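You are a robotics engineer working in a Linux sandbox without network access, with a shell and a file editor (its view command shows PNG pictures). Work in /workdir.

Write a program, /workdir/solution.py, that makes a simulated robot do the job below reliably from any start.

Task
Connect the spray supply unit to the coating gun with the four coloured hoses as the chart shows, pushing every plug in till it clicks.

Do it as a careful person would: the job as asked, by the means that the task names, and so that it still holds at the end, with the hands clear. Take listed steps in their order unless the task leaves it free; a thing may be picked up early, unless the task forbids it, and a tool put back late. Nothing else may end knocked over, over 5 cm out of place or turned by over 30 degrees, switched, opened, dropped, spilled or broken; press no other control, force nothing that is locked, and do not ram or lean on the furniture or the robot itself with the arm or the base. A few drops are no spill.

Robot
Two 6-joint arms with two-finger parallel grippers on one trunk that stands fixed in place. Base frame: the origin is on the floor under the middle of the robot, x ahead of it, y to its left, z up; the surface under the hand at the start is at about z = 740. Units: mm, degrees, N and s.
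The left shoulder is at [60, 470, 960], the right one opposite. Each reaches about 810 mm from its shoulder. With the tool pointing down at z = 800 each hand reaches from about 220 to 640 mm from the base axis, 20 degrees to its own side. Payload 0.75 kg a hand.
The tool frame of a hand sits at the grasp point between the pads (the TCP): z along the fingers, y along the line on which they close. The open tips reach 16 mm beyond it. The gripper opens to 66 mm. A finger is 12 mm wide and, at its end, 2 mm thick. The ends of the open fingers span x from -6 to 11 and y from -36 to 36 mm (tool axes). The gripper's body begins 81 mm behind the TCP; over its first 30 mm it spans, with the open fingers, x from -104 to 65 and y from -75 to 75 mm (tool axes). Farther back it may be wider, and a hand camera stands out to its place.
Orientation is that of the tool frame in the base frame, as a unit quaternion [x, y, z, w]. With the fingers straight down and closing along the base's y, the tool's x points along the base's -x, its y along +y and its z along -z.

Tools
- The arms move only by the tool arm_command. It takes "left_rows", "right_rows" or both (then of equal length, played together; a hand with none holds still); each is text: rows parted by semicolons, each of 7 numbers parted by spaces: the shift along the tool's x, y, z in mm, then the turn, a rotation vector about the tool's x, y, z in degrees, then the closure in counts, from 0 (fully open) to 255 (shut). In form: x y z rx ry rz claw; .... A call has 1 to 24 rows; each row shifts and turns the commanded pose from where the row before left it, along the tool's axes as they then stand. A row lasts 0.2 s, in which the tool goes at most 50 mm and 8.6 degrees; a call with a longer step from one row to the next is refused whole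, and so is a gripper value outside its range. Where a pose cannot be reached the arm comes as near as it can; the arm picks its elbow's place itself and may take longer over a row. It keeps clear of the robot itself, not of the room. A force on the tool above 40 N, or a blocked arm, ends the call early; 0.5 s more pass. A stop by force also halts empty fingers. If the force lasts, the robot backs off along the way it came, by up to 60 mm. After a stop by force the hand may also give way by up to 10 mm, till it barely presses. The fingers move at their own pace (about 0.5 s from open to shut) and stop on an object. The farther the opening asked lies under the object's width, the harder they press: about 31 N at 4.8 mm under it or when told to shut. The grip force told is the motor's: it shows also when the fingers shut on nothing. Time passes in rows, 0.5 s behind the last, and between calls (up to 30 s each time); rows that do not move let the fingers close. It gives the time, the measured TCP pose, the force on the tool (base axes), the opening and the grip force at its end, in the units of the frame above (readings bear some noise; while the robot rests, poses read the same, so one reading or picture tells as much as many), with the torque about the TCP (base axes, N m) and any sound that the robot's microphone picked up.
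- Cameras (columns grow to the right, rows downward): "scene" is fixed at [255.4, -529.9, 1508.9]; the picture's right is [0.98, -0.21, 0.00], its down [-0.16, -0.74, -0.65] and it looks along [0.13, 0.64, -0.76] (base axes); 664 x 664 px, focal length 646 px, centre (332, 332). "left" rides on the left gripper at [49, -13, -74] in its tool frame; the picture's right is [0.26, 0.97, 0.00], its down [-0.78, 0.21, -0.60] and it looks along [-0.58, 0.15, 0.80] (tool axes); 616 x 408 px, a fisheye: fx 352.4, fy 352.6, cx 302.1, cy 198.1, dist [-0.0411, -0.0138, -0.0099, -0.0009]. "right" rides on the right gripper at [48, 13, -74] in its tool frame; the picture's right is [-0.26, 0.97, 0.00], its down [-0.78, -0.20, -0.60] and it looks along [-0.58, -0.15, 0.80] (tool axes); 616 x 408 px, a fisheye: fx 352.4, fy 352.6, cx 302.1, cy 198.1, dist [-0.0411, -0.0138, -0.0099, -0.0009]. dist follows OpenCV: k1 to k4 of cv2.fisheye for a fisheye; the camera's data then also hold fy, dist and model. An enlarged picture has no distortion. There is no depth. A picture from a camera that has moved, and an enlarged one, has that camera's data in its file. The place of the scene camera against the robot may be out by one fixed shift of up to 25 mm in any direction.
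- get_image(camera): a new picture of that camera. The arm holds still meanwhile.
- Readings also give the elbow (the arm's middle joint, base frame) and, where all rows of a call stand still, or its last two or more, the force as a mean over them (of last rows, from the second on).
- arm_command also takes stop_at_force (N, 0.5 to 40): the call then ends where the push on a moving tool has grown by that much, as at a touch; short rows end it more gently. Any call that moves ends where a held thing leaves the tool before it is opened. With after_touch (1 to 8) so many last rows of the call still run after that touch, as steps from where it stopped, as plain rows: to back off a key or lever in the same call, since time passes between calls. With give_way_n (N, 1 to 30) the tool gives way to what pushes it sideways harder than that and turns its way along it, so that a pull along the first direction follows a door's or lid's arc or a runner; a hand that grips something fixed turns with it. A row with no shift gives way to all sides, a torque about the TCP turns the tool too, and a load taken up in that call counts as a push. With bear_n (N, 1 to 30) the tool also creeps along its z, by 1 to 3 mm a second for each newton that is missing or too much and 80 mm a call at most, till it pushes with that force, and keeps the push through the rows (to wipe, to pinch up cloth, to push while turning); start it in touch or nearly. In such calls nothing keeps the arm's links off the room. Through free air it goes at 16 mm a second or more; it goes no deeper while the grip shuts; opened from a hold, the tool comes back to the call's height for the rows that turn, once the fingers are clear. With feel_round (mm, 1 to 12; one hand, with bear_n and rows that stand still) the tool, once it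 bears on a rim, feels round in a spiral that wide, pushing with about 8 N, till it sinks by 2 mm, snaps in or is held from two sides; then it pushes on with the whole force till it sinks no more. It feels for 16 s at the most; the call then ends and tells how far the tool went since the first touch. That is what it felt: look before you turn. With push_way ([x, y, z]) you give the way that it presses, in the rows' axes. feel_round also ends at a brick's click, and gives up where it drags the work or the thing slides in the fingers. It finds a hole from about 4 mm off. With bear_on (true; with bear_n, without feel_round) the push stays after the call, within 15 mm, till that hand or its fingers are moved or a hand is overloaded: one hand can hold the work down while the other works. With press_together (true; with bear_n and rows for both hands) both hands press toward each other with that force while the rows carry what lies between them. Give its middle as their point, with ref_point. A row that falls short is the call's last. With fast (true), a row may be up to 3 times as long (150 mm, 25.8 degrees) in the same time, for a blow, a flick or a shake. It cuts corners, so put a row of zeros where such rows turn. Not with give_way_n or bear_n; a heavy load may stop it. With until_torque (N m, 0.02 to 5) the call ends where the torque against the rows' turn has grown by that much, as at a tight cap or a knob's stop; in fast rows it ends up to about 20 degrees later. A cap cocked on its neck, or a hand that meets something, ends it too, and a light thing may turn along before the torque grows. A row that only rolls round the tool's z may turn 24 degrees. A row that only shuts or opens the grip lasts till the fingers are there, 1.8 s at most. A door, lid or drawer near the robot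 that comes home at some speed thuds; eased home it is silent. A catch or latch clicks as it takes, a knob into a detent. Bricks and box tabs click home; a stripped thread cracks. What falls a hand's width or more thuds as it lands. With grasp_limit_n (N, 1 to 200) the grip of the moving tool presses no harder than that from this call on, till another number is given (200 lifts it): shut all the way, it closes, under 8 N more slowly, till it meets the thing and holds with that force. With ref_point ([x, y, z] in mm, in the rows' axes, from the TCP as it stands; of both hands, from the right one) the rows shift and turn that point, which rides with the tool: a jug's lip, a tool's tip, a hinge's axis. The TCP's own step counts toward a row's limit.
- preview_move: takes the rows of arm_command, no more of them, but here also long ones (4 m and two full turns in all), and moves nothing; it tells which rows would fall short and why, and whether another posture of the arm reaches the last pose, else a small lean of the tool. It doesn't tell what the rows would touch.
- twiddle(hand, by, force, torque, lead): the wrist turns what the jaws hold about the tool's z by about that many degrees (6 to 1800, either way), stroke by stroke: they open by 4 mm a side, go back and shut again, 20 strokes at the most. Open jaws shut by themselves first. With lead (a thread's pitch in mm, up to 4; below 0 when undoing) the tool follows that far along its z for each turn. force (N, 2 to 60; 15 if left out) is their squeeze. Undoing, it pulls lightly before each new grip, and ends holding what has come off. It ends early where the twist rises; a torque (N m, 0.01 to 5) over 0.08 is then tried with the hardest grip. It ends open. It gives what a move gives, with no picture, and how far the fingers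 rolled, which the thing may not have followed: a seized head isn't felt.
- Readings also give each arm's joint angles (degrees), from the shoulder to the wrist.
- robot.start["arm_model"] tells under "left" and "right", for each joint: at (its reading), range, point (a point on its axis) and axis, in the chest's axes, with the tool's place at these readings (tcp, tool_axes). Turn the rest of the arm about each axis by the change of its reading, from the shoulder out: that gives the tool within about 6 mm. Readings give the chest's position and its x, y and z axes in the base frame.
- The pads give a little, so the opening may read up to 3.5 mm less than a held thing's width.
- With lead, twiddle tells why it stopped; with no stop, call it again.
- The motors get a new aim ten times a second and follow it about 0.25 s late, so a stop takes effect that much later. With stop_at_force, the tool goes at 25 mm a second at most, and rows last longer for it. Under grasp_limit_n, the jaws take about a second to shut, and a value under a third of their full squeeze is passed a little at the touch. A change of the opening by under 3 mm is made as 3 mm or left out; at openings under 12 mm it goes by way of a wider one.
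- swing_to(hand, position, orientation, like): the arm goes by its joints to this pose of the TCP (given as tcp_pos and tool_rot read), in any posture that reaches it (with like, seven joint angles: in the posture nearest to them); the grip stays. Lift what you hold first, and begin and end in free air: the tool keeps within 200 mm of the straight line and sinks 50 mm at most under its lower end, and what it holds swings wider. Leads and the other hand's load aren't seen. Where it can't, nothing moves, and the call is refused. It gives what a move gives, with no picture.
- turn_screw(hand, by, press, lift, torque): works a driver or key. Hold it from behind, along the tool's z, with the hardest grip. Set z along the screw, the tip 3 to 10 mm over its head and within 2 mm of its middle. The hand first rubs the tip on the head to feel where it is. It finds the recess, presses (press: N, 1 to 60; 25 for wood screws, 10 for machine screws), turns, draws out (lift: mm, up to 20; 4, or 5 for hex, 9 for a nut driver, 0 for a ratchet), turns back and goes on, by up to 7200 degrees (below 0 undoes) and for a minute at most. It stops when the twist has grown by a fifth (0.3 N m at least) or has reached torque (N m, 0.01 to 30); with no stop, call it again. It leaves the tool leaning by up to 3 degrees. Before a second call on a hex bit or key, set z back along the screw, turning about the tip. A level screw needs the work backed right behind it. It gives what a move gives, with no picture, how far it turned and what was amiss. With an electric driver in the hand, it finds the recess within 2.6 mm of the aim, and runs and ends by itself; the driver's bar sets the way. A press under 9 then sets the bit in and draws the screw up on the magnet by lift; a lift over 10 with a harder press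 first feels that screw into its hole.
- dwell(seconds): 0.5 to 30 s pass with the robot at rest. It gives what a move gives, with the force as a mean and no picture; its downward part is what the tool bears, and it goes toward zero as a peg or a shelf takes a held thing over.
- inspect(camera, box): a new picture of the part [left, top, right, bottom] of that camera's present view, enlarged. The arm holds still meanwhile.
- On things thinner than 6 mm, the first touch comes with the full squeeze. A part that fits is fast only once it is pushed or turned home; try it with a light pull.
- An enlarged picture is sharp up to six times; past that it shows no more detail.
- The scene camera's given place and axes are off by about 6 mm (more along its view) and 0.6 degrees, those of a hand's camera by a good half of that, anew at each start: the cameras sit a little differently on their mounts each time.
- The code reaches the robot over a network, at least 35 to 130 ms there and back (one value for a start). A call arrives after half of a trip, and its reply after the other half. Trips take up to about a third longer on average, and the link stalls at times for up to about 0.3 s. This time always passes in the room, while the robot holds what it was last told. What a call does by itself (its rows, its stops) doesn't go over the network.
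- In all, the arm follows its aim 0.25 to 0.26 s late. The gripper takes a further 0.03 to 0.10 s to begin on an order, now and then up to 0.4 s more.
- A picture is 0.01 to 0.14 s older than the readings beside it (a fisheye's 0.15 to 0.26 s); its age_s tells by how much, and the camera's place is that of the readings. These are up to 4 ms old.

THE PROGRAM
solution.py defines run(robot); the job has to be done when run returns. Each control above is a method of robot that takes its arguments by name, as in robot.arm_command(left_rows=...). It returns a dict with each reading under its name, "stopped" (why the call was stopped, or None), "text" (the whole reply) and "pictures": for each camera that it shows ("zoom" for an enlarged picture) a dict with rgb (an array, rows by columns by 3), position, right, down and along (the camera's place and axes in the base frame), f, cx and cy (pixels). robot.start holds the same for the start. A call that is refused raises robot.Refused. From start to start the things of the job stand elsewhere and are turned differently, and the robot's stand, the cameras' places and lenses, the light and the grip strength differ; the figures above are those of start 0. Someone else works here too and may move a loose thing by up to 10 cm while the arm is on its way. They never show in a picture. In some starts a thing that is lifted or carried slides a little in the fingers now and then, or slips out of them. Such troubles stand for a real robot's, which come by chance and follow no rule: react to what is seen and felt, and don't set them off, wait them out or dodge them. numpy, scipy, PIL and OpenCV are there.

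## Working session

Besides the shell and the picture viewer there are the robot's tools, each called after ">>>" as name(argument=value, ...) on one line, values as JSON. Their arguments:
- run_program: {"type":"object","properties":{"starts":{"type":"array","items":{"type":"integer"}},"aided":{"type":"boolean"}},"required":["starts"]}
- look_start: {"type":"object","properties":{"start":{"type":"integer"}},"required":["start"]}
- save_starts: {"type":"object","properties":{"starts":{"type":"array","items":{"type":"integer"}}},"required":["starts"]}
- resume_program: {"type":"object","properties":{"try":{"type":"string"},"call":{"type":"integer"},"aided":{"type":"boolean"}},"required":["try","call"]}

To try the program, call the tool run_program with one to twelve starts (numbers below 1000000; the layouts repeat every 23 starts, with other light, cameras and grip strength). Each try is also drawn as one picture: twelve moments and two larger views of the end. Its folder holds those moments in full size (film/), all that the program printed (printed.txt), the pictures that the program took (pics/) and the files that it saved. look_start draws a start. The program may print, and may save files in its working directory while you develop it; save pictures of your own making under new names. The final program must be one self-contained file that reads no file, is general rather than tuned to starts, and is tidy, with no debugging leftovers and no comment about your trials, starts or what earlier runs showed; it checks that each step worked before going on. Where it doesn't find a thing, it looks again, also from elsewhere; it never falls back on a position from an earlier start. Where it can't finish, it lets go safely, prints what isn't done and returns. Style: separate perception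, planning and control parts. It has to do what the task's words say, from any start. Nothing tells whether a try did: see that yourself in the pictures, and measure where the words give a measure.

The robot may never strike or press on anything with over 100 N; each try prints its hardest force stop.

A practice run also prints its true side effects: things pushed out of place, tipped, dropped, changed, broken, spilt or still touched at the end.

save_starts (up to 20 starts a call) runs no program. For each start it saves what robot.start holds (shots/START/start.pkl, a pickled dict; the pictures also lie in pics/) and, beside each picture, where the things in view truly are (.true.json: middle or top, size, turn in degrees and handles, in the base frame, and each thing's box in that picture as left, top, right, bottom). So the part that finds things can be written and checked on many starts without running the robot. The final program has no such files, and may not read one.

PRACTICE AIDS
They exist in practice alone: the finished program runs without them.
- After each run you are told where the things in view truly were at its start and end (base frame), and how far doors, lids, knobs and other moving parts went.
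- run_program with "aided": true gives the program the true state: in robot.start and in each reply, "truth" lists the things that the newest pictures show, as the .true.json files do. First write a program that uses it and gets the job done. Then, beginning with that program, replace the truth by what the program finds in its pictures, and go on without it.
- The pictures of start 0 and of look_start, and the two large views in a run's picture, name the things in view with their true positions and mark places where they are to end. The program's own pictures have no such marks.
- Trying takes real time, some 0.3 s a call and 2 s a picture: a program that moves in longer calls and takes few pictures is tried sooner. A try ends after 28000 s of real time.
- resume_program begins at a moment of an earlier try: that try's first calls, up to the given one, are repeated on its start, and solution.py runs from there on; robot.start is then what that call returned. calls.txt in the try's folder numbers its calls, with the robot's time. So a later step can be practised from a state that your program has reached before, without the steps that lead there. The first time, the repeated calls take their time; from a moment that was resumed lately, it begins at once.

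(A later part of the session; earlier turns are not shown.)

View /workdir/tmp/m.jpg

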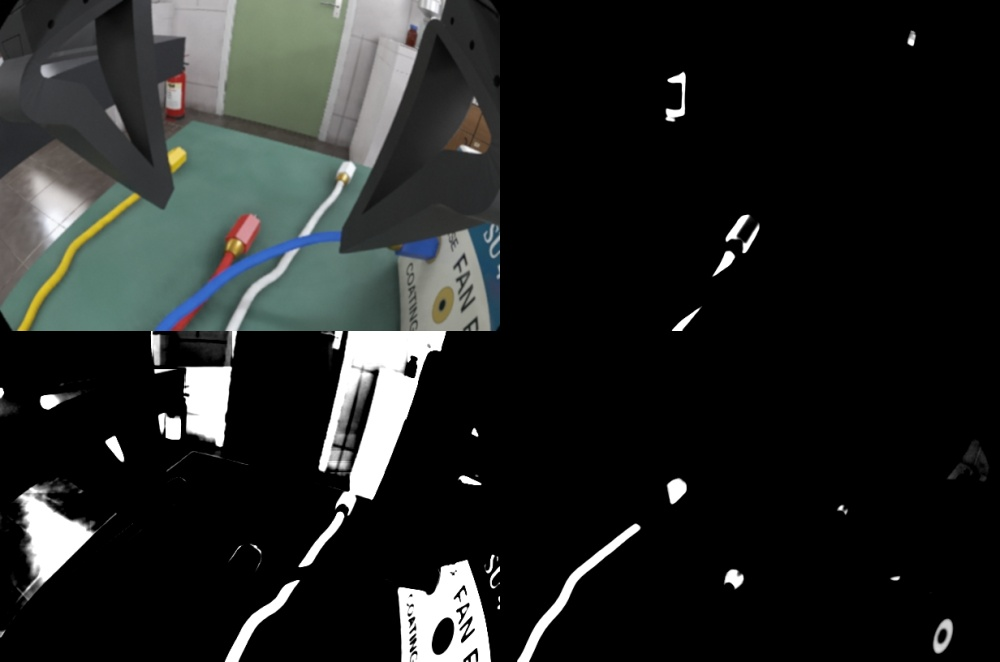

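```bash
cd /workdir && ls -la . parts dev && wc -l parts/* && cat parts/00_head.py parts/10_vision.py
```

```text
.:
total 116
drwxr-xr-x 10 agent agent  4096 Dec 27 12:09 .
drwxr-xr-x 22 root  root   4096 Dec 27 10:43 ..
drwxr-xr-x  2 agent agent  4096 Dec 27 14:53 __pycache__
drwxr-xr-x  2 agent agent  4096 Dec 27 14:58 dev
drwxr-xr-x  2 agent agent  4096 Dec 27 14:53 parts
drwxr-xr-x  2 agent agent  4096 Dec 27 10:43 pics
drwxr-xr-x 34 agent agent  4096 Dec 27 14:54 runs
drwxr-xr-x 27 agent agent  4096 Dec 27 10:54 shots
-rw-r--r--  1 agent agent 73778 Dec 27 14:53 solution.py
drwxr-xr-x  3 agent agent  4096 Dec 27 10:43 start0
drwxr-xr-x  2 agent agent  4096 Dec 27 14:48 tmp

dev:
total 156
drwxr-xr-x  2 agent agent 4096 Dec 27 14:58 .
drwxr-xr-x 10 agent agent 4096 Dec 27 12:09 ..
-rw-r--r--  1 agent agent 3050 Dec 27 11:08 base.py
-rw-r--r--  1 agent agent 3826 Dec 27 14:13 calib.py
-rw-r--r--  1 agent agent 1355 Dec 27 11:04 cam.py
-rw-r--r--  1 agent agent 1019 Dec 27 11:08 exp1.py
-rw-r--r--  1 agent agent  999 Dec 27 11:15 exp2.py
-rw-r--r--  1 agent agent 1237 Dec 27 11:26 exp3.py
-rw-r--r--  1 agent agent  511 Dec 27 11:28 exp4.py
-rw-r--r--  1 agent agent  795 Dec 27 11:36 exp5.py
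-rw-r--r--  1 agent agent  735 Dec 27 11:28 expc.py
-rw-r--r--  1 agent agent 3887 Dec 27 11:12 face.py
-rw-r--r--  1 agent agent 1014 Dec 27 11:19 fing.py
-rw-r--r--  1 agent agent 2180 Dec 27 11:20 fing2.py
-rw-r--r--  1 agent agent 1316 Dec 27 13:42 h.py
-rw-r--r--  1 agent agent 1008 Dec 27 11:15 handcal.py
-rw-r--r--  1 agent agent 1408 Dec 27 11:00 kin.py
-rw-r--r--  1 agent agent  609 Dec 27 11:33 lags.py
-rw-r--r--  1 agent agent 1777 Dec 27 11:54 lay.py
-rwxr-xr-x  1 agent agent  183 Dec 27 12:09 mk.sh
-rw-r--r--  1 agent agent  860 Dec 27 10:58 mont.py
-rw-r--r--  1 agent agent 2036 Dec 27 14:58 obsv.py
-rw-r--r--  1 agent agent 3484 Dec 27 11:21 plugm.py
-rw-r--r--  1 agent agent 1491 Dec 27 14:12 pushes.py
-rw-r--r--  1 agent agent 1087 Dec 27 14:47 scan.py
-rw-r--r--  1 agent agent 1168 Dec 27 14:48 scan2.py
-rw-r--r--  1 agent agent 1603 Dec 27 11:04 scenecal.py
-rw-r--r--  1 agent agent  782 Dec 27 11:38 sil.py
-rw-r--r--  1 agent agent 1310 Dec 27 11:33 stiff.py
-rw-r--r--  1 agent agent  404 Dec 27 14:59 t1.py
-rw-r--r--  1 agent agent  624 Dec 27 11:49 t2.py
-rw-r--r--  1 agent agent  885 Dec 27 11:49 t3.py
-rw-r--r--  1 agent agent 1695 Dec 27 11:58 t4.py
-rw-r--r--  1 agent agent  880 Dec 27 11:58 t5.py
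-rw-r--r--  1 agent agent 1070 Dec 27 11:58 t6.py
-rw-r--r--  1 agent agent  991 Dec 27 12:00 t7.py
-rw-r--r--  1 agent agent  525 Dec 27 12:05 t8.py
-rw-r--r--  1 agent agent  841 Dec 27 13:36 t9.py
-rw-r--r--  1 agent agent 1641 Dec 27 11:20 track.py

parts:
total 96
drwxr-xr-x  2 agent agent  4096 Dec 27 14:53 .
drwxr-xr-x 10 agent agent  4096 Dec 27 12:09 ..
-rw-r--r--  1 agent agent  3304 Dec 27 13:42 00_head.py
-rw-r--r--  1 agent agent 18816 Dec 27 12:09 10_vision.py
-rw-r--r--  1 agent agent  4700 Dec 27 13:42 12_bench.py
-rw-r--r--  1 agent agent 14040 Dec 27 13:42 20_plan.py
-rw-r--r--  1 agent agent  7540 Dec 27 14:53 30_arm.py
-rw-r--r--  1 agent agent 15554 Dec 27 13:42 40_job.py
-rw-r--r--  1 agent agent  8199 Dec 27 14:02 90_dev.py
-rw-r--r--  1 agent agent  1625 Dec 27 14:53 95_exp.py
  105 parts/00_head.py
  357 parts/10_vision.py
   90 parts/12_bench.py
  283 parts/20_plan.py
  152 parts/30_arm.py
  334 parts/40_job.py
  141 parts/90_dev.py
   30 parts/95_exp.py
 1492 total
"""Connects the spray supply unit to the coating gun with four hoses, as the chart shows.

The file has three parts. Perception finds sockets, plugs and the chart in the pictures of the hand
cameras. Planning chooses hands, grasps and paths. Control moves the arms and checks every step.
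Lengths are in mm and angles in degrees.
"""
import itertools
import re
from dataclasses import dataclass, field, replace
from functools import cached_property

import cv2
import numpy as np
from scipy.optimize import least_squares, linear_sum_assignment
from scipy.spatial.transform import Rotation

# The bench and the two units. The units face the robot; each has a row of four sockets.
TABLE = 740.0
SOCKET_Z = TABLE + 50.5
SOCKET_PITCH = 46.0
RING_RADIUS = {'supply': 10.3, 'gun': 10.0}  # the ring's dark rim shows only on the light face
UNIT_HALF_WIDTH = 107.0
UNIT_DEPTH = 110.0
UNIT_HEIGHT = {'supply': 110.0, 'gun': 90.0}
UNIT_TOP_LOAD = {'supply': (12.0, 125.0), 'gun': (15.0, 135.0)}  # gauges, gun: set back by, height

# A plug, in its own frame: the origin is the middle of the hexagon, x points to the tip.
HEX_RADIUS = 8.5
HEX_HALF = 12.8
PLUG_HALF = 23.0
FERRULE_END = 4.25
HOSE_LENGTH = 470.0
COLOURS = ('blue', 'yellow', 'red', 'white')

# The gripper, in the tool frame.
TIP_Z = 16.0
TIP_X = (-1.3, 9.0)
FULL_OPENING = 66.0

X_AXIS, Y_AXIS, Z_AXIS = np.eye(3)


def unit_vector(v):
    return v / np.maximum(np.linalg.norm(v, axis=-1, keepdims=True), 1e-9)


def turn(vector):
    return Rotation.from_rotvec(vector, degrees=True).as_matrix()


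def turn_of(matrix):
    return Rotation.from_matrix(matrix).as_rotvec(degrees=True)


def grid(*axes):
    return np.stack(np.meshgrid(*axes, indexing='ij'), -1).reshape(-1, len(axes)).astype(float)


@dataclass(frozen=True, eq=False)
class Pose:
    """A place and an orientation, or a stack of them."""
    p: np.ndarray
    R: np.ndarray = field(default_factory=lambda: np.eye(3))

    def __matmul__(self, other):
        return Pose(self.p + other.p @ self.R.T, self.R @ other.R)

    def inverse(self):
        return Pose(-self.p @ self.R, self.R.T)

    def place(self, points):
        return points @ np.swapaxes(self.R, -1, -2) + (self.p if self.p.ndim == 1 else self.p[:, None])

    def local(self, points):
        return (points - self.p) @ self.R

    def shifted(self, by):
        return Pose(self.p + by, self.R)

    def varied(self, change):
        """The pose after a shift, then a yaw, pitch and roll, all in its own axes."""
        change = np.asarray(change, float)
        return self @ Pose(change[..., :3], Rotation.from_euler('ZYX', change[..., 3:], degrees=True).as_matrix())

    @property
    def heading(self):
        return np.degrees(np.arctan2(self.R[1, 0], self.R[0, 0]))

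    @property
    def tilt(self):
        return np.degrees(np.arcsin(self.R[2, 0]))


@dataclass(frozen=True, eq=False)
class Box:
    """A block whose sides lie along the base axes."""
    low: np.ndarray
    high: np.ndarray

    def distance(self, points):
        gap = np.maximum(self.low - points, points - self.high)
        return np.linalg.norm(np.maximum(gap, 0), axis=-1) + np.minimum(gap.max(-1), 0)

    def planes(self, margin=0.0):
        return np.vstack([np.eye(3), -np.eye(3)]), np.r_[self.high, -self.low] + margin


# ======================================================================================================
# Perception
# ======================================================================================================

def ramp(value, low, high):
    return np.clip((value - low) / (high - low), 0, 1)


def sample(image, pixels):
    """The image's values at these pixels, which may come in an array of any shape."""
    flat = pixels.reshape(-1, 2).astype(np.float32)
    padded = np.resize(flat, (len(flat) // 1000 + 1, 1000, 2)) if len(flat) else np.zeros((1, 1, 2), np.float32)
    values = cv2.remap(image, padded, None, cv2.INTER_LINEAR, borderMode=cv2.BORDER_REPLICATE)
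    return values.reshape(-1, *image.shape[2:])[:len(flat)].reshape(pixels.shape[:-1] + image.shape[2:])


def hidden_by(planes, eye, points):
    """Whether the line from the eye to each point passes through the convex body inside the planes."""
    normals, offsets = planes
    room = offsets - normals @ eye
    rate = (points - eye) @ normals.T
    at = room / np.where(np.abs(rate) < 1e-9, 1e-9, rate)
    return np.where(rate < 0, at, 0).max(-1).clip(0) < np.where(rate >= 0, at, 1).min(-1).clip(None, 1)


def finger_planes(opening, side, margin):
    """One finger as a wedge, in the tool frame; side is +1 or -1."""
    normals = np.array([[0, 0, 1], [0, -side, -0.105], [0, side, 0.46], [-1, 0, 0.39], [1, 0, 0.34], [0, 0, -1]])
    at_tip = np.array([0, -opening / 2, opening / 2 + 2, -TIP_X[0], TIP_X[1], TIP_Z + 62])
    return normals, at_tip + normals[:, 2] * TIP_Z + margin


class View:
    """A picture of a hand camera, with the poses of that camera and of its hand."""

    def __init__(self, picture, hand, mount, opening):
        self.picture, self.hand, self.mount, self.opening = picture, hand, mount, opening
        self.rgb = picture['rgb']
        self.camera = hand @ mount
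        self.eye = self.camera.p
        self.focal = np.array([picture['f'], picture.get('fy', picture['f'])])
        self.centre = np.array([picture['cx'], picture['cy']])
        self.bend = np.r_[picture['dist'][::-1], 1] if picture.get('model') == 'fisheye' else None

    def from_hand(self, hand):
        return View(self.picture, hand, self.mount, self.opening)

    def project(self, points):
        local = self.camera.local(points)
        if self.bend is None:
            return local[..., :2] / np.maximum(local[..., 2:], 1) * self.focal + self.centre
        angle = np.minimum(np.arctan2(np.hypot(local[..., :1], local[..., 1:2]), local[..., 2:]), 1.3)
        return unit_vector(local[..., :2]) * angle * np.polyval(self.bend, angle ** 2) * self.focal + self.centre

    def ray(self, pixels):
        flat = (np.asarray(pixels, float) - self.centre) / self.focal
        angle = radius = np.linalg.norm(flat, axis=-1, keepdims=True)
        if self.bend is None:
            angle = np.arctan(radius)
        else:
            for _ in range(8):
                angle = np.minimum(radius / np.polyval(self.bend, angle ** 2), 1.3)
        return np.concatenate([unit_vector(flat) * np.sin(angle), np.cos(angle)], -1) @ self.camera.R.T

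    def at_height(self, pixels, z):
        ray = self.ray(pixels)
        return self.eye + ray * (z - self.eye[2]) / np.minimum(ray[..., 2:], -1e-3)

    def scale(self, point):
        """Pixels to a millimetre at the point."""
        return self.focal[0] / np.linalg.norm(point - self.eye)

    def shows(self, points, boxes=(), margin=1.0):
        """Whether each point is in the picture, and not behind a finger or one of the boxes."""
        pixels = self.project(points)
        seen = ((pixels > 2) & (pixels < np.array(self.rgb.shape[1::-1]) - 3)).all(-1)
        for side in (1, -1):
            seen &= ~hidden_by(finger_planes(self.opening, side, margin), self.mount.p, self.hand.local(points))
        for box in boxes:
            seen &= ~hidden_by(box.planes(), self.eye, points)
        return seen

    @cached_property
    def tone(self):
        return cv2.GaussianBlur(np.sqrt(self.rgb.astype(np.float32) / 255 + 0.02), (0, 0), 1.0)

    @cached_property
    def goldness(self):
        red, green, blue = cv2.split(cv2.GaussianBlur(self.rgb.astype(np.float32), (0, 0), 0.7))
        return (np.minimum(red, green) - blue) / (green + 20)

    @cached_property
    def colours(self):
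        """For each hose colour, how much each pixel looks like it, from 0 to 1. Brass counts as yellow."""
        red, green, blue = cv2.split(cv2.GaussianBlur(self.rgb.astype(np.float32), (0, 0), 0.7))
        maps = {'yellow': ramp(self.goldness, 0.2, 0.42) * ramp(green / (red + 1), 0.45, 0.6),
                'red': ramp((red - np.maximum(green, blue)) / (red + 20), 0.25, 0.42),
                'blue': ramp((blue - np.maximum(green, 1.25 * red)) / (blue + 20), 0.1, 0.25)}
        darkest = np.minimum(np.minimum(red, green), blue)
        tint = 1 - darkest / (np.maximum(np.maximum(red, green), blue) + 1)
        size = int(np.clip(36 * self.focal[0] / (self.eye[2] - TABLE), 15, 401))
        ground = cv2.morphologyEx(darkest, cv2.MORPH_OPEN, np.ones((size, size), np.uint8))
        ground = np.maximum(ground, 0.75 * np.median(darkest[green > 1.12 * red + 3].tolist() or [80]))
        maps['white'] = ramp(darkest / ground, 1.15, 1.45) * ramp(tint, 0.24, 0.15) * ramp(green / (red + 1), 1.2, 1.1)
        return maps


# ----- Fitting outlines to the edges in a picture

def line(start, end, count):
    """Points along a straight edge, clear of its ends, with their tangents."""
    start, end = np.asarray(start, float), np.asarray(end, float)
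    along = np.linspace(0.1, 0.9, count)[:, None]
    return np.hstack([start + along * (end - start), np.tile(unit_vector(end - start), (count, 1))])


def arc(centre, radius, first, second, angles):
    """Points along a circle, with their tangents."""
    cos, sin = np.cos(np.radians(angles))[:, None], np.sin(np.radians(angles))[:, None]
    return np.hstack([centre + radius * (cos * first + sin * second), cos * second - sin * first])


def projected_outline(view, pose, outline):
    pixels = view.project(pose.place(outline[:, :3]))
    along = unit_vector(view.project(pose.place(outline[:, :3] + 0.1 * outline[:, 3:])) - pixels)
    return pixels, along[..., ::-1] * [-1, 1]


def nearest_edges(image, pixels, normals, reach, faint):
    """How far along each normal the likeliest edge lies, in pixels, and its strength from 0 to 1."""
    steps = np.arange(-reach - 2, reach + 2.01, 0.5)
    tangents = normals[:, None, ::-1] * [1, -1]
    rows = pixels[:, None] + normals[:, None] * steps[:, None]
    values = sum(sample(image, rows + side * tangents) for side in (-2, 0, 2)) / 3
    rise = np.linalg.norm(values[:, 6:] - values[:, :-6], axis=2)
    offsets = (steps[6:] + steps[:-6])[1:-1] / 2
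    before, here, after = rise[:, :-2], rise[:, 1:-1], rise[:, 2:]
    strength = ((here >= before) & (here >= after)) * here ** 2 / (here ** 2 + faint ** 2)
    best = np.arange(len(pixels)), (strength * np.exp(-(offsets / reach) ** 2)).argmax(1)
    bend = np.minimum(before[best] - 2 * here[best] + after[best], -1e-6)
    return offsets[best[1]] + np.clip(0.25 * (before[best] - after[best]) / bend, -0.5, 0.5), strength[best]


def fit_outline(view, outline_at, prior, spread, change, reaches, faint=0.035):
    """Moves an outline onto the picture's edges.

    The pose is the prior after a change (see Pose.varied) whose parts are expected within spread.
    outline_at(pose) gives the edges that can be seen; reaches tells how far to look in each round, in mm.
    An edge with the contrast faint counts half. Returns the pose and the share of the outline that lies on edges.
    """
    change, spread = np.array(change, float), np.array(spread, float)
    scale = view.scale(prior.p)
    support = 0.0
    for reach in np.maximum(np.array(reaches) * scale, 1.5):
        outline = outline_at(prior.varied(change))
        if len(outline) < 12:
            return prior, 0.0
        pixels, normals = projected_outline(view, prior.varied(change), outline)
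        offsets, strength = nearest_edges(view.tone, pixels, normals, reach, faint)
        targets = pixels + normals * offsets[:, None]
        noise = max(reach / 4, 0.5)
        for _ in range(4):
            trials = prior.varied(change + np.vstack([np.zeros(6), 0.01 * np.eye(6)]))
            misses = ((view.project(trials.place(outline[:, :3])) - targets) * normals).sum(-1) / noise
            slopes = (misses[1:] - misses[0]) / 0.01
            weights = 0.5 * strength / (1 + misses[0] ** 2)
            change -= np.linalg.solve((slopes * weights) @ slopes.T + np.diag(spread ** -2),
                                      (slopes * weights) @ misses[0] + change / spread ** 2)
        support = np.mean(strength * np.exp(-(misses[0] * noise / max(0.15 * scale, 1.0)) ** 2))
    return prior.varied(change), support


# ----- The camera's place on the hand

def fingertip_outline(opening, side):
    """The edges of the fingertips that the camera sees; it sits on the side -side of the tool's y."""
    (front, back), half = TIP_X, opening / 2
    edges = [line((back, side * half, TIP_Z), (back + 6.3, side * half, TIP_Z - 20), 10),
             line((back, -side * (half + 1), TIP_Z), (back + 4.4, -side * (half + 2.4), TIP_Z - 14), 10)]
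    for y in (half, -half):
        edges += [line((back, y, TIP_Z), (front, y, TIP_Z), 8),
                  line((front, y, TIP_Z), (front - 2.8, y, TIP_Z - 14), 10)]
    return np.vstack(edges)


def measure_mount(views):
    """The camera's true pose in the tool frame, from where the open fingertips show in the views."""
    mount = views[0].mount
    outline = fingertip_outline(views[0].opening, -np.sign(mount.p[1]))
    own = [View(view.picture, Pose(np.zeros(3)), mount, view.opening) for view in views]
    shifts = grid(*[np.arange(-9, 9.1, 0.75)] * 3)
    normals = projected_outline(own[0], own[0].hand, outline)[1]
    pixels = own[0].project(outline[:, :3] + shifts[:, None])
    score = 0
    for view in own:
        rise = np.linalg.norm(sample(view.tone, pixels + 2 * normals) - sample(view.tone, pixels - 2 * normals), axis=-1)
        score = score + (rise / (rise + 0.05)).mean(1)
    start = np.r_[shifts[score.argmax()], 0, 0, 0]
    fits = [fit_outline(view, lambda pose: outline, view.hand, [4, 4, 4, 0.01, 0.01, 0.01], start, [1, 0.7, 0.5])
            for view in own]
    best = max(support for _, support in fits)
    return mount.shifted(-np.median([pose.p for pose, support in fits if support > 0.8 * best], axis=0))


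# ----- Sockets

def find_rings(view, centre, half_size, hidden=None):
    """The brass rings of the sockets, as points in the upright plane through centre, the clearest first."""
    ys, zs = (np.arange(-half, half + 0.1) for half in half_size)
    points = centre + grid([0], ys, zs).reshape(len(ys), len(zs), 3)
    seen = view.shows(points) if hidden is None else view.shows(points) & ~hidden(points)
    pixels = view.project(points)
    gold, light = sample(view.goldness, pixels).clip(0, 0.6), sample(view.tone[..., 0], pixels)
    radius = np.hypot(*np.mgrid[-18:19, -18:19])

    def mean(image, inner, outer):
        kernel = ((radius >= inner) & (radius <= outer)).astype(np.float32)
        share, total = (cv2.filter2D(part.astype(np.float32), -1, kernel / kernel.sum(), borderType=cv2.BORDER_CONSTANT)
                        for part in (seen, image * seen))
        return total / np.maximum(share, 1e-3), share

    (hole, hole_seen), (ring, ring_seen) = mean(light, 0, 2.3), mean(light, 5.5, 9)
    score = (mean(gold, 5.5, 9)[0] - mean(gold, 14, 17)[0]) * (0.4 + ramp(hole / (ring + 0.01), 1, 0.5)) * (hole < 0.97 * ring)
    score = (score * (hole_seen > 0.5) * (ring_seen > 0.5)).astype(np.float32)
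    peaks = (score > 0.11) & (score == cv2.dilate(score, np.ones((25, 25), np.uint8)))
    return points[peaks][np.argsort(-score[peaks])]


def fit_ring(view, guess, radius, hidden):
    """The middle of a socket's ring, ranged by its size, and how well the ring's outline fits."""
    circle = arc(np.zeros(3), radius, Y_AXIS, Z_AXIS, np.arange(0, 360, 3.0))

    def outline_at(pose):
        points = pose.place(circle[:, :3])
        return circle[view.shows(points) & ~hidden(points)]

    pose, support = fit_outline(view, outline_at, Pose(guess), [6, 6, 6, 1, 1, 0.1], np.zeros(6),
                                [2, 1.4, 1, 0.7, 0.6], faint=0.15)
    return pose.p, support


# ----- Plugs

def lying(place, heading):
    return Pose(np.array(place, float), turn([0, 0, heading]))


def round_plug(plug, margin):
    """The corners of a block round the plug."""
    return plug.place(grid([-1, 1], [-1, 1], [-1, 1]) * (np.array([PLUG_HALF, HEX_RADIUS, 0]) + margin * np.array([1, 1, 0.5])))


def behind_plug(view, plug):
    """A test for whether the plug hides points from the view."""
    half = np.array([PLUG_HALF - 4, HEX_RADIUS, HEX_RADIUS])
    planes = Box(-half - 8 * X_AXIS, half - 5 * X_AXIS).planes(0.7)
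    return lambda points: hidden_by(planes, plug.local(view.eye), plug.local(points))


def plug_match(view, colour, poses, boxes=()):
    """How well the picture's colours fit a plug in each of a stack of poses, from about 0 to 1."""
    axis, sight = poses.R[:, :, 0], unit_vector(poses.p - view.eye)
    side = np.cross(axis, sight)
    sin = np.linalg.norm(side, axis=1, keepdims=True).clip(0.25)
    side, bulge = side / sin, np.sqrt(1 - sin ** 2) / sin
    from_behind = (axis * sight).sum(1, keepdims=True) > 0

    def seen_as(name, along, across):
        along = np.broadcast_to(along, (len(axis), np.shape(along)[-1]))
        points = (poses.p[:, None, None] + along[:, :, None, None] * axis[:, None, None]
                  + np.array(across)[:, None] * side[:, None, None]).reshape(len(axis), -1, 3)
        seen = view.shows(points, boxes, margin=0.5)
        values = sample(view.colours[name], view.project(points))
        return ((values * seen).sum(1) + 0.3) / (seen.sum(1) + 0.6), seen.mean(1)

    front = HEX_HALF + 6.5 * bulge
    rear = np.where(from_behind, -HEX_HALF + 7.5 * bulge, -HEX_HALF - 6.5 * bulge)
    body, shown = seen_as(colour, rear + 2 + np.linspace(0, 1, 6) * (front - rear - 4), [-5.5, -2.5, 0, 2.5, 5.5])
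    beside = seen_as(colour, np.linspace(-9, 11, 5), [-11.5, -10, 10, 11.5])[0]
    ahead = seen_as(colour, front + np.array([2.5, 5]) / sin, [-6, -4.5, 4.5, 6])[0]
    neck = seen_as(colour, np.minimum(rear, -HEX_HALF - 5 * bulge) - [5, 8], [-8.5, -7.5, 7.5, 8.5])[0]
    ferrule = seen_as('yellow', np.minimum(rear, -HEX_HALF + 3 * bulge) - [2.5, 4.5, 6.5], [-2.5, 0, 2.5])[0]
    hose = seen_as(colour, np.array([-27, -31, -35]), [-2, 0, 2])[0]
    return (body * (0.4 + 0.4 * ferrule + 0.2 * hose) - 0.4 * beside - 0.3 * ahead - 0.1 * neck) * ramp(shown, 0.3, 0.7)


def best_match(view, colour, prior, spread, boxes=(), rounds=5):
    """Narrows a random search round the prior. Returns the best change (see Pose.varied) and its match."""
    rng = np.random.default_rng(0)
    spread = np.array(spread, float)
    middle, width = np.zeros(6), spread
    for _ in range(rounds):
        changes = middle + width * rng.standard_normal((300, 6))
        scores = plug_match(view, colour, prior.varied(changes), boxes) - 0.01 * ((changes / spread) ** 2).sum(1)
        elite = changes[np.argsort(-scores)[:25]]
        middle, width = elite.mean(0), elite.std(0) + 0.08 * spread
    return middle, plug_match(view, colour, prior.varied(middle[None]), boxes)[0]


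def find_plugs(view, colour, boxes, area=lambda places: True):
    """The plugs of this colour that lie on the table in the area, roughly: (pose, match), the clearest first."""
    thickness = cv2.distanceTransform((view.colours[colour] > 0.5).astype(np.uint8), cv2.DIST_L2, 5)
    thickness = cv2.GaussianBlur(thickness, (0, 0), 1.5)
    pixels = np.argwhere((thickness > 2) & (thickness == cv2.dilate(thickness, np.ones((7, 7), np.uint8))))
    places = view.at_height(pixels[:, ::-1], TABLE + HEX_RADIUS)
    ranges = np.linalg.norm(places - view.eye, axis=1)
    radii = thickness[tuple(pixels.T)] * ranges / view.focal[0]
    likely = (radii > 4.6) & (radii < 15) & (ranges < 2 * (view.eye[2] - TABLE) + 60)
    likely &= view.shows(places, boxes) & area(places)
    starts = grid([-4, 0, 4], [-4, 0, 4], [0], np.arange(0, 360, 15), [0], [0])
    found, tried = [], []
    for place in places[likely][np.argsort(-radii[likely])]:
        if len(tried) == 10 or any(np.linalg.norm(place - other) < 12 for other in tried):
            continue
        tried.append(place)
        scores = plug_match(view, colour, Pose(place).varied(starts), boxes)
        if scores.max() > 0.3:
            prior = Pose(place).varied(starts[scores.argmax()])
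            change, match = best_match(view, colour, prior, [4, 3, 0.5, 10, 1, 0.1], boxes, rounds=4)
            found.append((prior.varied(change), match))
    found.sort(key=lambda plug: -plug[1])
    return [(pose, match) for k, (pose, match) in enumerate(found)
            if match > 0.55 and all(np.linalg.norm(pose.p - other.p) > 25 for other, _ in found[:k])]


def plug_outline(view, pose):
    """The edges of the hexagon and of the ferrule's end that the view shows."""
    eye = pose.local(view.eye)
    angles = np.radians(np.arange(0, 360, 60))
    corners = HEX_RADIUS * np.c_[0 * angles, np.sin(angles), np.cos(angles)]
    middles = (corners + np.roll(corners, -1, 0)) / 2
    facing = ((eye - middles) * middles).sum(1) > 0
    half = HEX_HALF * X_AXIS
    edges = []
    for k, corner in enumerate(corners):
        if facing[k] or facing[k - 1]:
            edges.append(line(corner - half, corner + half, 12))
        if facing[k]:
            edges += [line(corner + end, corners[(k + 1) % 6] + end, 7) for end in (half, -half)]
    up = unit_vector(eye * [0, 1, 1])
    edges.append(arc(-(PLUG_HALF - 0.4) * X_AXIS, FERRULE_END, up, np.cross(X_AXIS, up), np.linspace(-70, 70, 10)))
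    edges = np.vstack(edges)
    return edges[view.shows(pose.place(edges[:, :3]), margin=0.4)]


def fit_plug(view, colour, prior, spread, boxes=()):
    """The exact pose of a plug near the prior, how well its edges fit and how well its colours do."""
    spread = np.r_[spread, 1e3]
    rough = best_match(view, colour, prior, np.r_[spread[:5], 0.1], boxes)[0]
    fits = []
    for start, roll in itertools.product((rough[:5], np.zeros(5)), (0, 15, 30, 45)):
        pose, support = fit_outline(view, lambda at: plug_outline(view, at), prior, spread, np.r_[start, roll],
                                    [2.5, 2, 1.4, 1, 0.6, 0.4])
        fits.append((pose, support, plug_match(view, colour, pose.varied(np.zeros((1, 6))), boxes)[0]))
    return max(fits, key=lambda fit: fit[1] + 0.5 * fit[2])
```

```bash
cd /workdir && cat parts/12_bench.py parts/20_plan.py
```

```text
def clutter(view, colour, plug, boxes):
    """What else lies round a plug: points on the tops of the other hoses and plugs."""
    steps = np.arange(-64, 64.1, 1.0)
    level = lying([*plug.p[:2], plug.p[2] - 3], plug.heading)
    local = grid(steps, steps, [0]).reshape(len(steps), len(steps), 3)
    points = level.place(local)
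    body = Box(np.array([-PLUG_HALF, -HEX_RADIUS, -HEX_RADIUS]), np.array([PLUG_HALF, HEX_RADIUS, HEX_RADIUS]))
    seen = view.shows(points, boxes) & ~hidden_by(body.planes(1.0), plug.local(view.eye), plug.local(points))
    own_hose = (local[..., 0] < -15) & (np.abs(local[..., 1]) < 3 - 0.2 * local[..., 0])
    pixels = view.project(points)
    found = []
    for name, image in view.colours.items():
        covered = (sample(image, pixels) > 0.6) & seen & ~(own_hose & (name == colour))
        inside = cv2.distanceTransform(covered.astype(np.uint8), cv2.DIST_L2, 3)
        thick = cv2.dilate((inside > 6).astype(np.uint8), np.ones((9, 9), np.uint8))
        top = np.where(thick, np.minimum(6 + 2 * inside, 15), np.minimum(3 + 2 * inside, 7)) - 4.5
        found.append((points + top[..., None] * Z_AXIS)[::2, ::2][inside[::2, ::2] > 1.2])
    return np.vstack(found)


def socket_row(view, unit):
    """The longest row of the unit's sockets in the view, from left to right. The supply unit has the light face."""
    found = []
    for ahead in (140, 175, 220, 275, 340):
        rings = find_rings(view, np.array([view.eye[0] + ahead, view.eye[1], SOCKET_Z]), (300, 80))
        found += [ring for ring in view.at_height(view.project(rings), SOCKET_Z)
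                  if 0.8 < (ring[0] - view.eye[0]) / ahead < 1.25 and all(np.linalg.norm(ring - other) > 15 for other in found)]
    rings = []
    for ring in sorted(found, key=lambda point: -point[1]):
        light, beside = (np.median(sample(view.tone[..., 1], view.project(ring + grid([0], ys, [-2, 0, 2]))))
                         for ys in ([-7, 7], [-20, 20]))
        if (beside > 0.88 * light) == (unit == 'supply'):
            rings.append(ring)
    rows = []
    for ring in rings:
        row = next((row for row in rows if abs(row[-1][1] - ring[1] - SOCKET_PITCH) < 6
                    and abs(row[-1][0] - ring[0]) < 11), None)
        if row is None:
            rows.append([ring])
        else:
            row.append(ring)
    return np.array(max(rows, key=len, default=[]))


class Bench:
    """Where the two units stand, and how each hand truly lies against its readings."""

    def __init__(self):
        self.middles = {}
        self.errors = {side: Pose(np.zeros(3)) for side in ('left', 'right')}
        self.sightings = []

    def socket(self, unit, index):
        return np.array([*self.middles[unit], SOCKET_Z]) + (1.5 - index) * SOCKET_PITCH * Y_AXIS

    def true_pose(self, side, read):
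        return Pose(read.p + self.errors[side].p, self.errors[side].R @ read.R)

    def read_pose(self, side, true):
        return Pose(true.p - self.errors[side].p, self.errors[side].R.T @ true.R)

    def boxes(self):
        boxes = []
        for unit, (x, y) in self.middles.items():
            for set_back, height in ((0, UNIT_HEIGHT[unit]), UNIT_TOP_LOAD[unit]):
                boxes.append(Box(np.array([x + set_back, y - UNIT_HALF_WIDTH + set_back, TABLE - 50]),
                                 np.array([x + UNIT_DEPTH, y + UNIT_HALF_WIDTH - set_back, TABLE + height])))
        return boxes

    def add_rings(self, side, view, unit, rings):
        """Takes in a unit's rings as a hand saw them (a whole row the first time), and fits everything anew."""
        self.middles.setdefault(unit, rings.mean(0)[:2])
        indices = np.round(1.5 + (self.middles[unit][1] - rings[:, 1]) / SOCKET_PITCH) if len(rings) < 4 else range(4)
        self.sightings.append((side, view, self.read_pose(side, view.hand), [(unit, index) for index in indices],
                               view.project(rings)))
        units = list(self.middles)

        def misses(values):
            for side_, error in zip(self.errors, values[:12].reshape(2, 6)):
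                self.errors[side_] = Pose(error[:3], turn(error[3:]))
            self.middles = dict(zip(units, values[12:].reshape(-1, 2)))
            parts = [values[:12] / np.tile([4, 4, 4, 4, 4, 6], 2)]
            for side_, seen, read, names, pixels in self.sightings:
                moved = seen.from_hand(self.true_pose(side_, read))
                parts.append((moved.project(np.array([self.socket(*name) for name in names])) - pixels).ravel() / 1.5)
            return np.concatenate(parts)

        misses(least_squares(misses, np.r_[np.zeros(12), np.ravel([self.middles[name] for name in units])]).x)


# ======================================================================================================
# Planning
# ======================================================================================================

def tool_axes(yaw, pitch, roll=0.0):
    """The tool's orientation. At yaw 0 a held plug points ahead; pitch leans the fingertips that way."""
    angles = np.stack(np.broadcast_arrays(yaw, roll, np.negative(pitch)), -1)
    return Rotation.from_euler('ZXY', angles, degrees=True).as_matrix() * [-1, 1, -1]


class Chain:
    """The joints of one arm."""
    MOVING = [0, 1, 3, 4, 5, 6]
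    MARGIN = np.array([8, 5, 8, 8, 8, 4])
    LONGEST_REACH = 580.0  # from the shoulder to the wrist; farther out, friction swamps the force reading
    HAND_LENGTH = 200.0

    def __init__(self, start, side):
        model = start['arm_model'][side]
        chest = Pose(np.array(start['chest position'], float), np.array(start['chest axes'], float).T)
        self.side = side
        self.outward = 1 if side == 'left' else -1
        self.rest = np.array(model['at'], float)[self.MOVING]
        self.limits = np.array(model['range'], float)[self.MOVING]
        self.points = chest.place(np.array(model['point'], float)[self.MOVING])
        self.axes = unit_vector(np.array(model['axis'], float)[self.MOVING] @ chest.R.T)
        self.tool = chest @ Pose(np.array(model['tcp'], float),
                                 Rotation.from_matrix(np.transpose(model['tool_axes'])).as_matrix())
        self.shoulder = np.array([60, self.outward * 470, 960.0])

    def forward(self, joints):
        """The tool's pose, and how it changes with each joint."""
        link, axes, points = Pose(np.zeros(3)), [], []
        for axis, point, angle in zip(self.axes, self.points, np.radians(joints - self.rest)):
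            axes.append(link.R @ axis)
            points.append(link.place(point))
            swing = cv2.Rodrigues(axis * angle)[0]
            link = link @ Pose(point - swing @ point, swing)
        tool = link @ self.tool
        return tool, np.hstack([np.cross(axes, tool.p - np.array(points)), self.HAND_LENGTH * np.array(axes)]).T

    def solve(self, pose, joints):
        """The joint angles for a pose, nearest to the given ones, and by how much they miss it."""
        for _ in range(25):
            tool, slopes = self.forward(joints)
            error = np.r_[pose.p - tool.p, self.HAND_LENGTH * cv2.Rodrigues(pose.R @ tool.R.T)[0].ravel()]
            miss = np.linalg.norm(error)
            if miss < 0.01:
                break
            step = slopes.T @ np.linalg.solve(slopes @ slopes.T + min(4 * miss, 400) * np.eye(6), error)
            joints = joints + np.degrees(step) * min(1, 0.3 / np.abs(step).max())
        return joints, miss

    def angles(self, pose):
        """Yaw, pitch and roll of the tool, with the yaw in the range that this wrist can turn through."""
        yaw, roll, pitch = Rotation.from_matrix(pose.R * [-1, 1, -1]).as_euler('ZXY', degrees=True)
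        lowest = -180 - 40 * self.outward
        return np.array([(yaw - lowest) % 360 + lowest, -pitch, roll])

    def between(self, start, end, stride):
        """Poses from start to end, at most a stride and 7 degrees apart."""
        first, last = self.angles(start), self.angles(end)
        count = int(max(np.linalg.norm(end.p - start.p) / stride, np.abs(last - first).sum() / 7)) + 1
        return [Pose(start.p + (end.p - start.p) * part, tool_axes(*(first + (last - first) * part)))
                for part in np.arange(1, count + 1) / count]

    def stretch(self, pose):
        return np.linalg.norm(pose.p - self.HAND_LENGTH * pose.R[..., 2] - self.shoulder, axis=-1)

    def reaches(self, pose):
        if self.stretch(pose) > self.LONGEST_REACH:
            return False
        joints = self.rest
        for waypoint in self.between(self.tool, pose, 1e3)[::-6][::-1]:
            joints, miss = self.solve(waypoint, joints)
        return miss < 1 and np.all((joints > self.limits[:, 0] + self.MARGIN) & (joints < self.limits[:, 1] - self.MARGIN))


def hand_points(opening):
    """Points on the fingers, the rail, the camera and the motor, in the tool frame."""
    parts = [grid([-26, 0, 26], np.linspace(-76, 76, 17), [-72, -102]),
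             grid([-45, -70, -95, -120], [-30, 0, 30], [-90, -140]),
             grid([45, 68], [-28, 0, 28], [-68, -100]),
             grid([-42, 42], [-42, 42], [-130, -165, -200])]
    for height in (0, 4, 9, 16, 24, 34, 44, 54, 64, 74):
        rise = min(height, 64)
        outer = opening / 2 + 2 + min(0.44 * height, 25)
        parts.append(grid(np.linspace(TIP_X[0] - 1 - 0.38 * rise, TIP_X[1] + 1 + 0.34 * rise, 3),
                          [-outer, -opening / 2, opening / 2, outer], [TIP_Z - height]))
    return np.vstack(parts)


def clearance(hands, opening, boxes):
    """How far the hand stays from the boxes, in each of a stack of poses. Errors grow from the tips up."""
    points = hand_points(opening)
    doubt = 0.03 * (TIP_Z - points[:, 2])
    placed = hands.place(points)
    return np.min([np.full(len(placed), 100.0)] + [(box.distance(placed) - doubt).min(-1) for box in boxes], axis=0)


def stacked(poses):
    return Pose(np.array([pose.p for pose in poses]), np.array([pose.R for pose in poses]))


def backed(hand, by):
    return hand.shifted(-by * hand.R[:, 2])


def viewpoint(chain, mount, target, distance, pitch):
    """A pose that the arm reaches, from which its camera sees the target between the fingers; or None."""
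    for yaw, lean in itertools.product((0, -15, -30, -45, -60), (0, 12, -12)):
        axes = tool_axes(yaw * chain.outward, pitch + lean)
        hand = Pose(target - axes @ mount.place(distance * Z_AXIS), axes)
        if chain.reaches(hand):
            return hand
    return None


def route(chain, start, goal, opening, boxes):
    """Waypoints from start to goal: straight if they are close, otherwise up, over and down."""
    wanted = min(12, clearance(stacked([start, goal]), opening, boxes).min() - 1)
    near = np.linalg.norm(goal.p - start.p) < 60 and np.abs(chain.angles(goal) - chain.angles(start)).max() < 30
    for height in [0] * int(near) + [TABLE + 100, TABLE + 130, TABLE + 160]:
        ends = [end.shifted(-unit_vector(end.R[:, 2] - Z_AXIS) * 1.03 * max(height - end.p[2], 0)) for end in (start, goal)]
        stops = [start, *ends, goal]
        path = [pose for a, b in zip(stops, stops[1:]) for pose in chain.between(a, b, 12)]
        if clearance(stacked(path), opening, boxes).min() >= wanted:
            break
    return [stop for stop, last in zip(stops[1:], stops) if stop is goal or np.linalg.norm(stop.p - last.p) > 1]


def seated(socket):
    """The pose of a plug that is home in the socket."""
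    return Pose(socket - HEX_HALF * X_AXIS)


def plug_box(socket):
    return Box(socket - [HEX_HALF + PLUG_HALF, HEX_RADIUS, HEX_RADIUS], socket + [0, HEX_RADIUS, HEX_RADIUS])


@dataclass(frozen=True)
class Grasp:
    """A way to take a lying plug: by its hexagon, or by its hose right behind the ferrule."""
    skew: float
    pitch: float
    roll: float
    along: float
    opening: float

    @property
    def on_hose(self):
        return self.along < -PLUG_HALF

    @property
    def width(self):
        return 8.0 if self.on_hose else 18.0

    @cached_property
    def hand(self):
        """The hand's pose in the plug's frame as the fingers meet it, with their tips just over the table."""
        axes = tool_axes(self.skew, self.pitch, self.roll)
        pad = np.array([np.mean(TIP_X), 0, TIP_Z])
        corners = grid(TIP_X, [-self.width / 2 - 1, self.width / 2 + 1], [TIP_Z]) - pad
        depth = ((corners @ axes.T)[:, 2].min() + 7.8) / -axes[2, 2]
        return Pose(self.along * X_AXIS - axes @ (pad - depth * Z_AXIS), axes)

    @cached_property
    def depth(self):
        return TIP_Z - self.hand.local(self.along * X_AXIS)[2]

    @property
    def rise(self):
        """How much farther back a rolled hand has to stay while its fingers are open."""
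        return (self.opening - self.width) / 2 * np.tan(np.radians(abs(self.roll)))


def either_way(*values):
    return sorted({sign * value for value in values for sign in (1, -1)})


PLUGGING_GRASPS = [Grasp(*values) for values in itertools.product(
    either_way(0, 10, 20), (22, 15, 30, 38), either_way(0, 10, 18), (-3, -7, 2), (28, 22))]
SHIFTING_GRASPS = [Grasp(*values) for values in itertools.chain(
    itertools.product((0, 15, -15, 180), either_way(0, 15), either_way(0, 15, 25), either_way(0, 7), (26, 22)),
    itertools.product((0, 15, -15, 180), either_way(0, 15), either_way(0, 20, 30, 38), (-31,), (15,)))]


def grasp_costs(grasps, plug, obstacles, boxes):
    """The hand's pose for each grasp, and a cost that grows with the risk of missing or of touching something."""
    level = lying(plug.p, plug.heading)
    hands = level @ stacked([backed(grasp.hand, grasp.rise) for grasp in grasps])
    costs = np.array([abs(grasp.skew) % 180 * (0.3 if grasp.opening < 25 else 0.12) + 0.08 * abs(grasp.roll)
                      + 2 * max((3 if grasp.on_hose else 5.5) - grasp.depth, 0) ** 2 + (grasp.opening < 25) + 2 * (grasp.skew == 180)
                      + 3 * grasp.on_hose for grasp in grasps])
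    openings = np.array([grasp.opening for grasp in grasps])
    for opening in set(openings):
        some = openings == opening
        chosen = Pose(hands.p[some], hands.R[some])
        room = clearance(chosen, opening, boxes)
        costs[some] += 0.25 * np.clip(7 - room, 0, None) ** 2
        local = np.einsum('gpi,gij->gpj', obstacles - chosen.p[:, None], chosen.R)
        local[..., 1] = np.abs(local[..., 1])
        normals, offsets = (np.delete(part, 1, 0) for part in finger_planes(opening, 1, 1.0))
        costs[some] += 0.5 * (offsets - local @ normals.T).min(-1, initial=3).clip(0).sum(1)
    return hands, costs


def plugging_pose(grip, socket, roll, short=0.0):
    """The hand's pose that holds the plug in the socket, or so much short of it; grip is the hand in the plug's frame."""
    return (seated(socket) @ Pose(np.zeros(3), turn([roll, 0, 0])) @ grip).shifted(-short * X_AXIS)


def best_roll(chain, grip, socket, boxes):
    """The roll about the plug's axis that suits the arm best for plugging, and its cost."""
    upright = -chain.angles(grip)[2]
    leans = np.arange(-40, 41, 5.0)
    hands = stacked([plugging_pose(grip, socket, upright + lean) for lean in leans])
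    stretch = chain.stretch(hands)
    costs = (0.0015 * leans ** 2 + 0.05 * np.clip(stretch - 520, 0, None) + 100 * (stretch > chain.LONGEST_REACH - 5)
             + 0.25 * np.clip(5 - clearance(hands, 24, boxes), 0, None) ** 2)
    return upright + leans[costs.argmin()], costs.min()


@dataclass(frozen=True, eq=False)
class Plan:
    side: str
    grasp: Grasp
    cost: float
    plugs_in: bool


def first_reachable(chain, bench, grasps, hands, costs, plugs_in):
    for k in np.argsort(costs)[:150]:
        if costs[k] > 60:
            break
        hand = bench.read_pose(chain.side, Pose(hands.p[k], hands.R[k]))
        if chain.reaches(hand) and chain.reaches(backed(hand, 70)):
            return Plan(chain.side, grasps[k], costs[k], plugs_in)
    return None


def plan_plugging(chain, bench, plug, obstacles, socket, boxes):
    """The best grasp with which this arm can take the plug and push it into the socket, if there is one."""
    hands, costs = grasp_costs(PLUGGING_GRASPS, plug, obstacles, boxes)
    plugging = {}
    for k, grasp in enumerate(PLUGGING_GRASPS):
        key = grasp.pitch, grasp.along
        if key not in plugging:
            held = replace(grasp, skew=0, pitch=grasp.pitch - plug.tilt, roll=0)
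            plugging[key] = (best_roll(chain, held.hand, socket, boxes)[1] + 0.06 * abs(held.pitch - 22)
                             + 0.15 * abs(held.along + 3))
        costs[k] += plugging[key]
    costs += 0.03 * np.clip(chain.stretch(hands) - 530, 0, None) + 100 * (chain.stretch(hands) > chain.LONGEST_REACH)
    return first_reachable(chain, bench, PLUGGING_GRASPS, hands, costs, True)


def plan_shifting(chain, bench, plug, obstacles, boxes):
    """The best grasp with which this arm can move the plug to a better place, if there is one."""
    hands, costs = grasp_costs(SHIFTING_GRASPS, plug, obstacles, boxes)
    costs += [0.05 * abs(grasp.pitch) + 0.1 * abs(grasp.along) * (not grasp.on_hose) for grasp in SHIFTING_GRASPS]
    costs += 0.03 * np.clip(chain.stretch(hands) - 530, 0, None) + 100 * (chain.stretch(hands) > chain.LONGEST_REACH)
    return first_reachable(chain, bench, SHIFTING_GRASPS, hands, costs, False)


def plan_spot(chains, carrier, bench, plug, grasp, overview, socket, boxes):
    """A clear place that the carrier reaches with the plug, and from which an arm can plug it in."""
    places = grid(socket[0] - np.arange(70, 200, 15), plug.p[1] + np.arange(-200, 201, 20), [TABLE + HEX_RADIUS])
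    footprint = grid(np.arange(-30, 31, 4), np.arange(-24, 25, 4), [-3]) @ turn([0, 0, plug.heading]).T
    points = places[:, None] + footprint
    covered = np.max([sample(image, overview.project(points)) for image in overview.colours.values()], axis=0)
    costs = (60 * np.where(overview.shows(points), covered, 0.08).mean(1) + 0.015 * np.linalg.norm(places - plug.p, axis=1)
             + 0.1 * np.clip(np.abs(places[:, 1] - socket[1]) - max(abs(plug.p[1] - socket[1]), 100), 0, None))
    spots = [lying(place, plug.heading) for place in places]
    hands = stacked([spot @ grasp.hand for spot in spots])
    costs += 100 * (carrier.stretch(hands) > carrier.LONGEST_REACH - 15)
    pluggers = [chain for chain in chains if best_roll(chain, PLUGGING_GRASPS[0].hand, socket, [])[1] < 50]
    costs += 0.1 * np.clip(np.min([chain.stretch(hands) for chain in pluggers or chains], axis=0) - 520, 0, None)
    for k in np.argsort(costs)[:12]:
        if carrier.reaches(bench.read_pose(carrier.side, spots[k] @ grasp.hand)):
            return spots[k]
    return None
```

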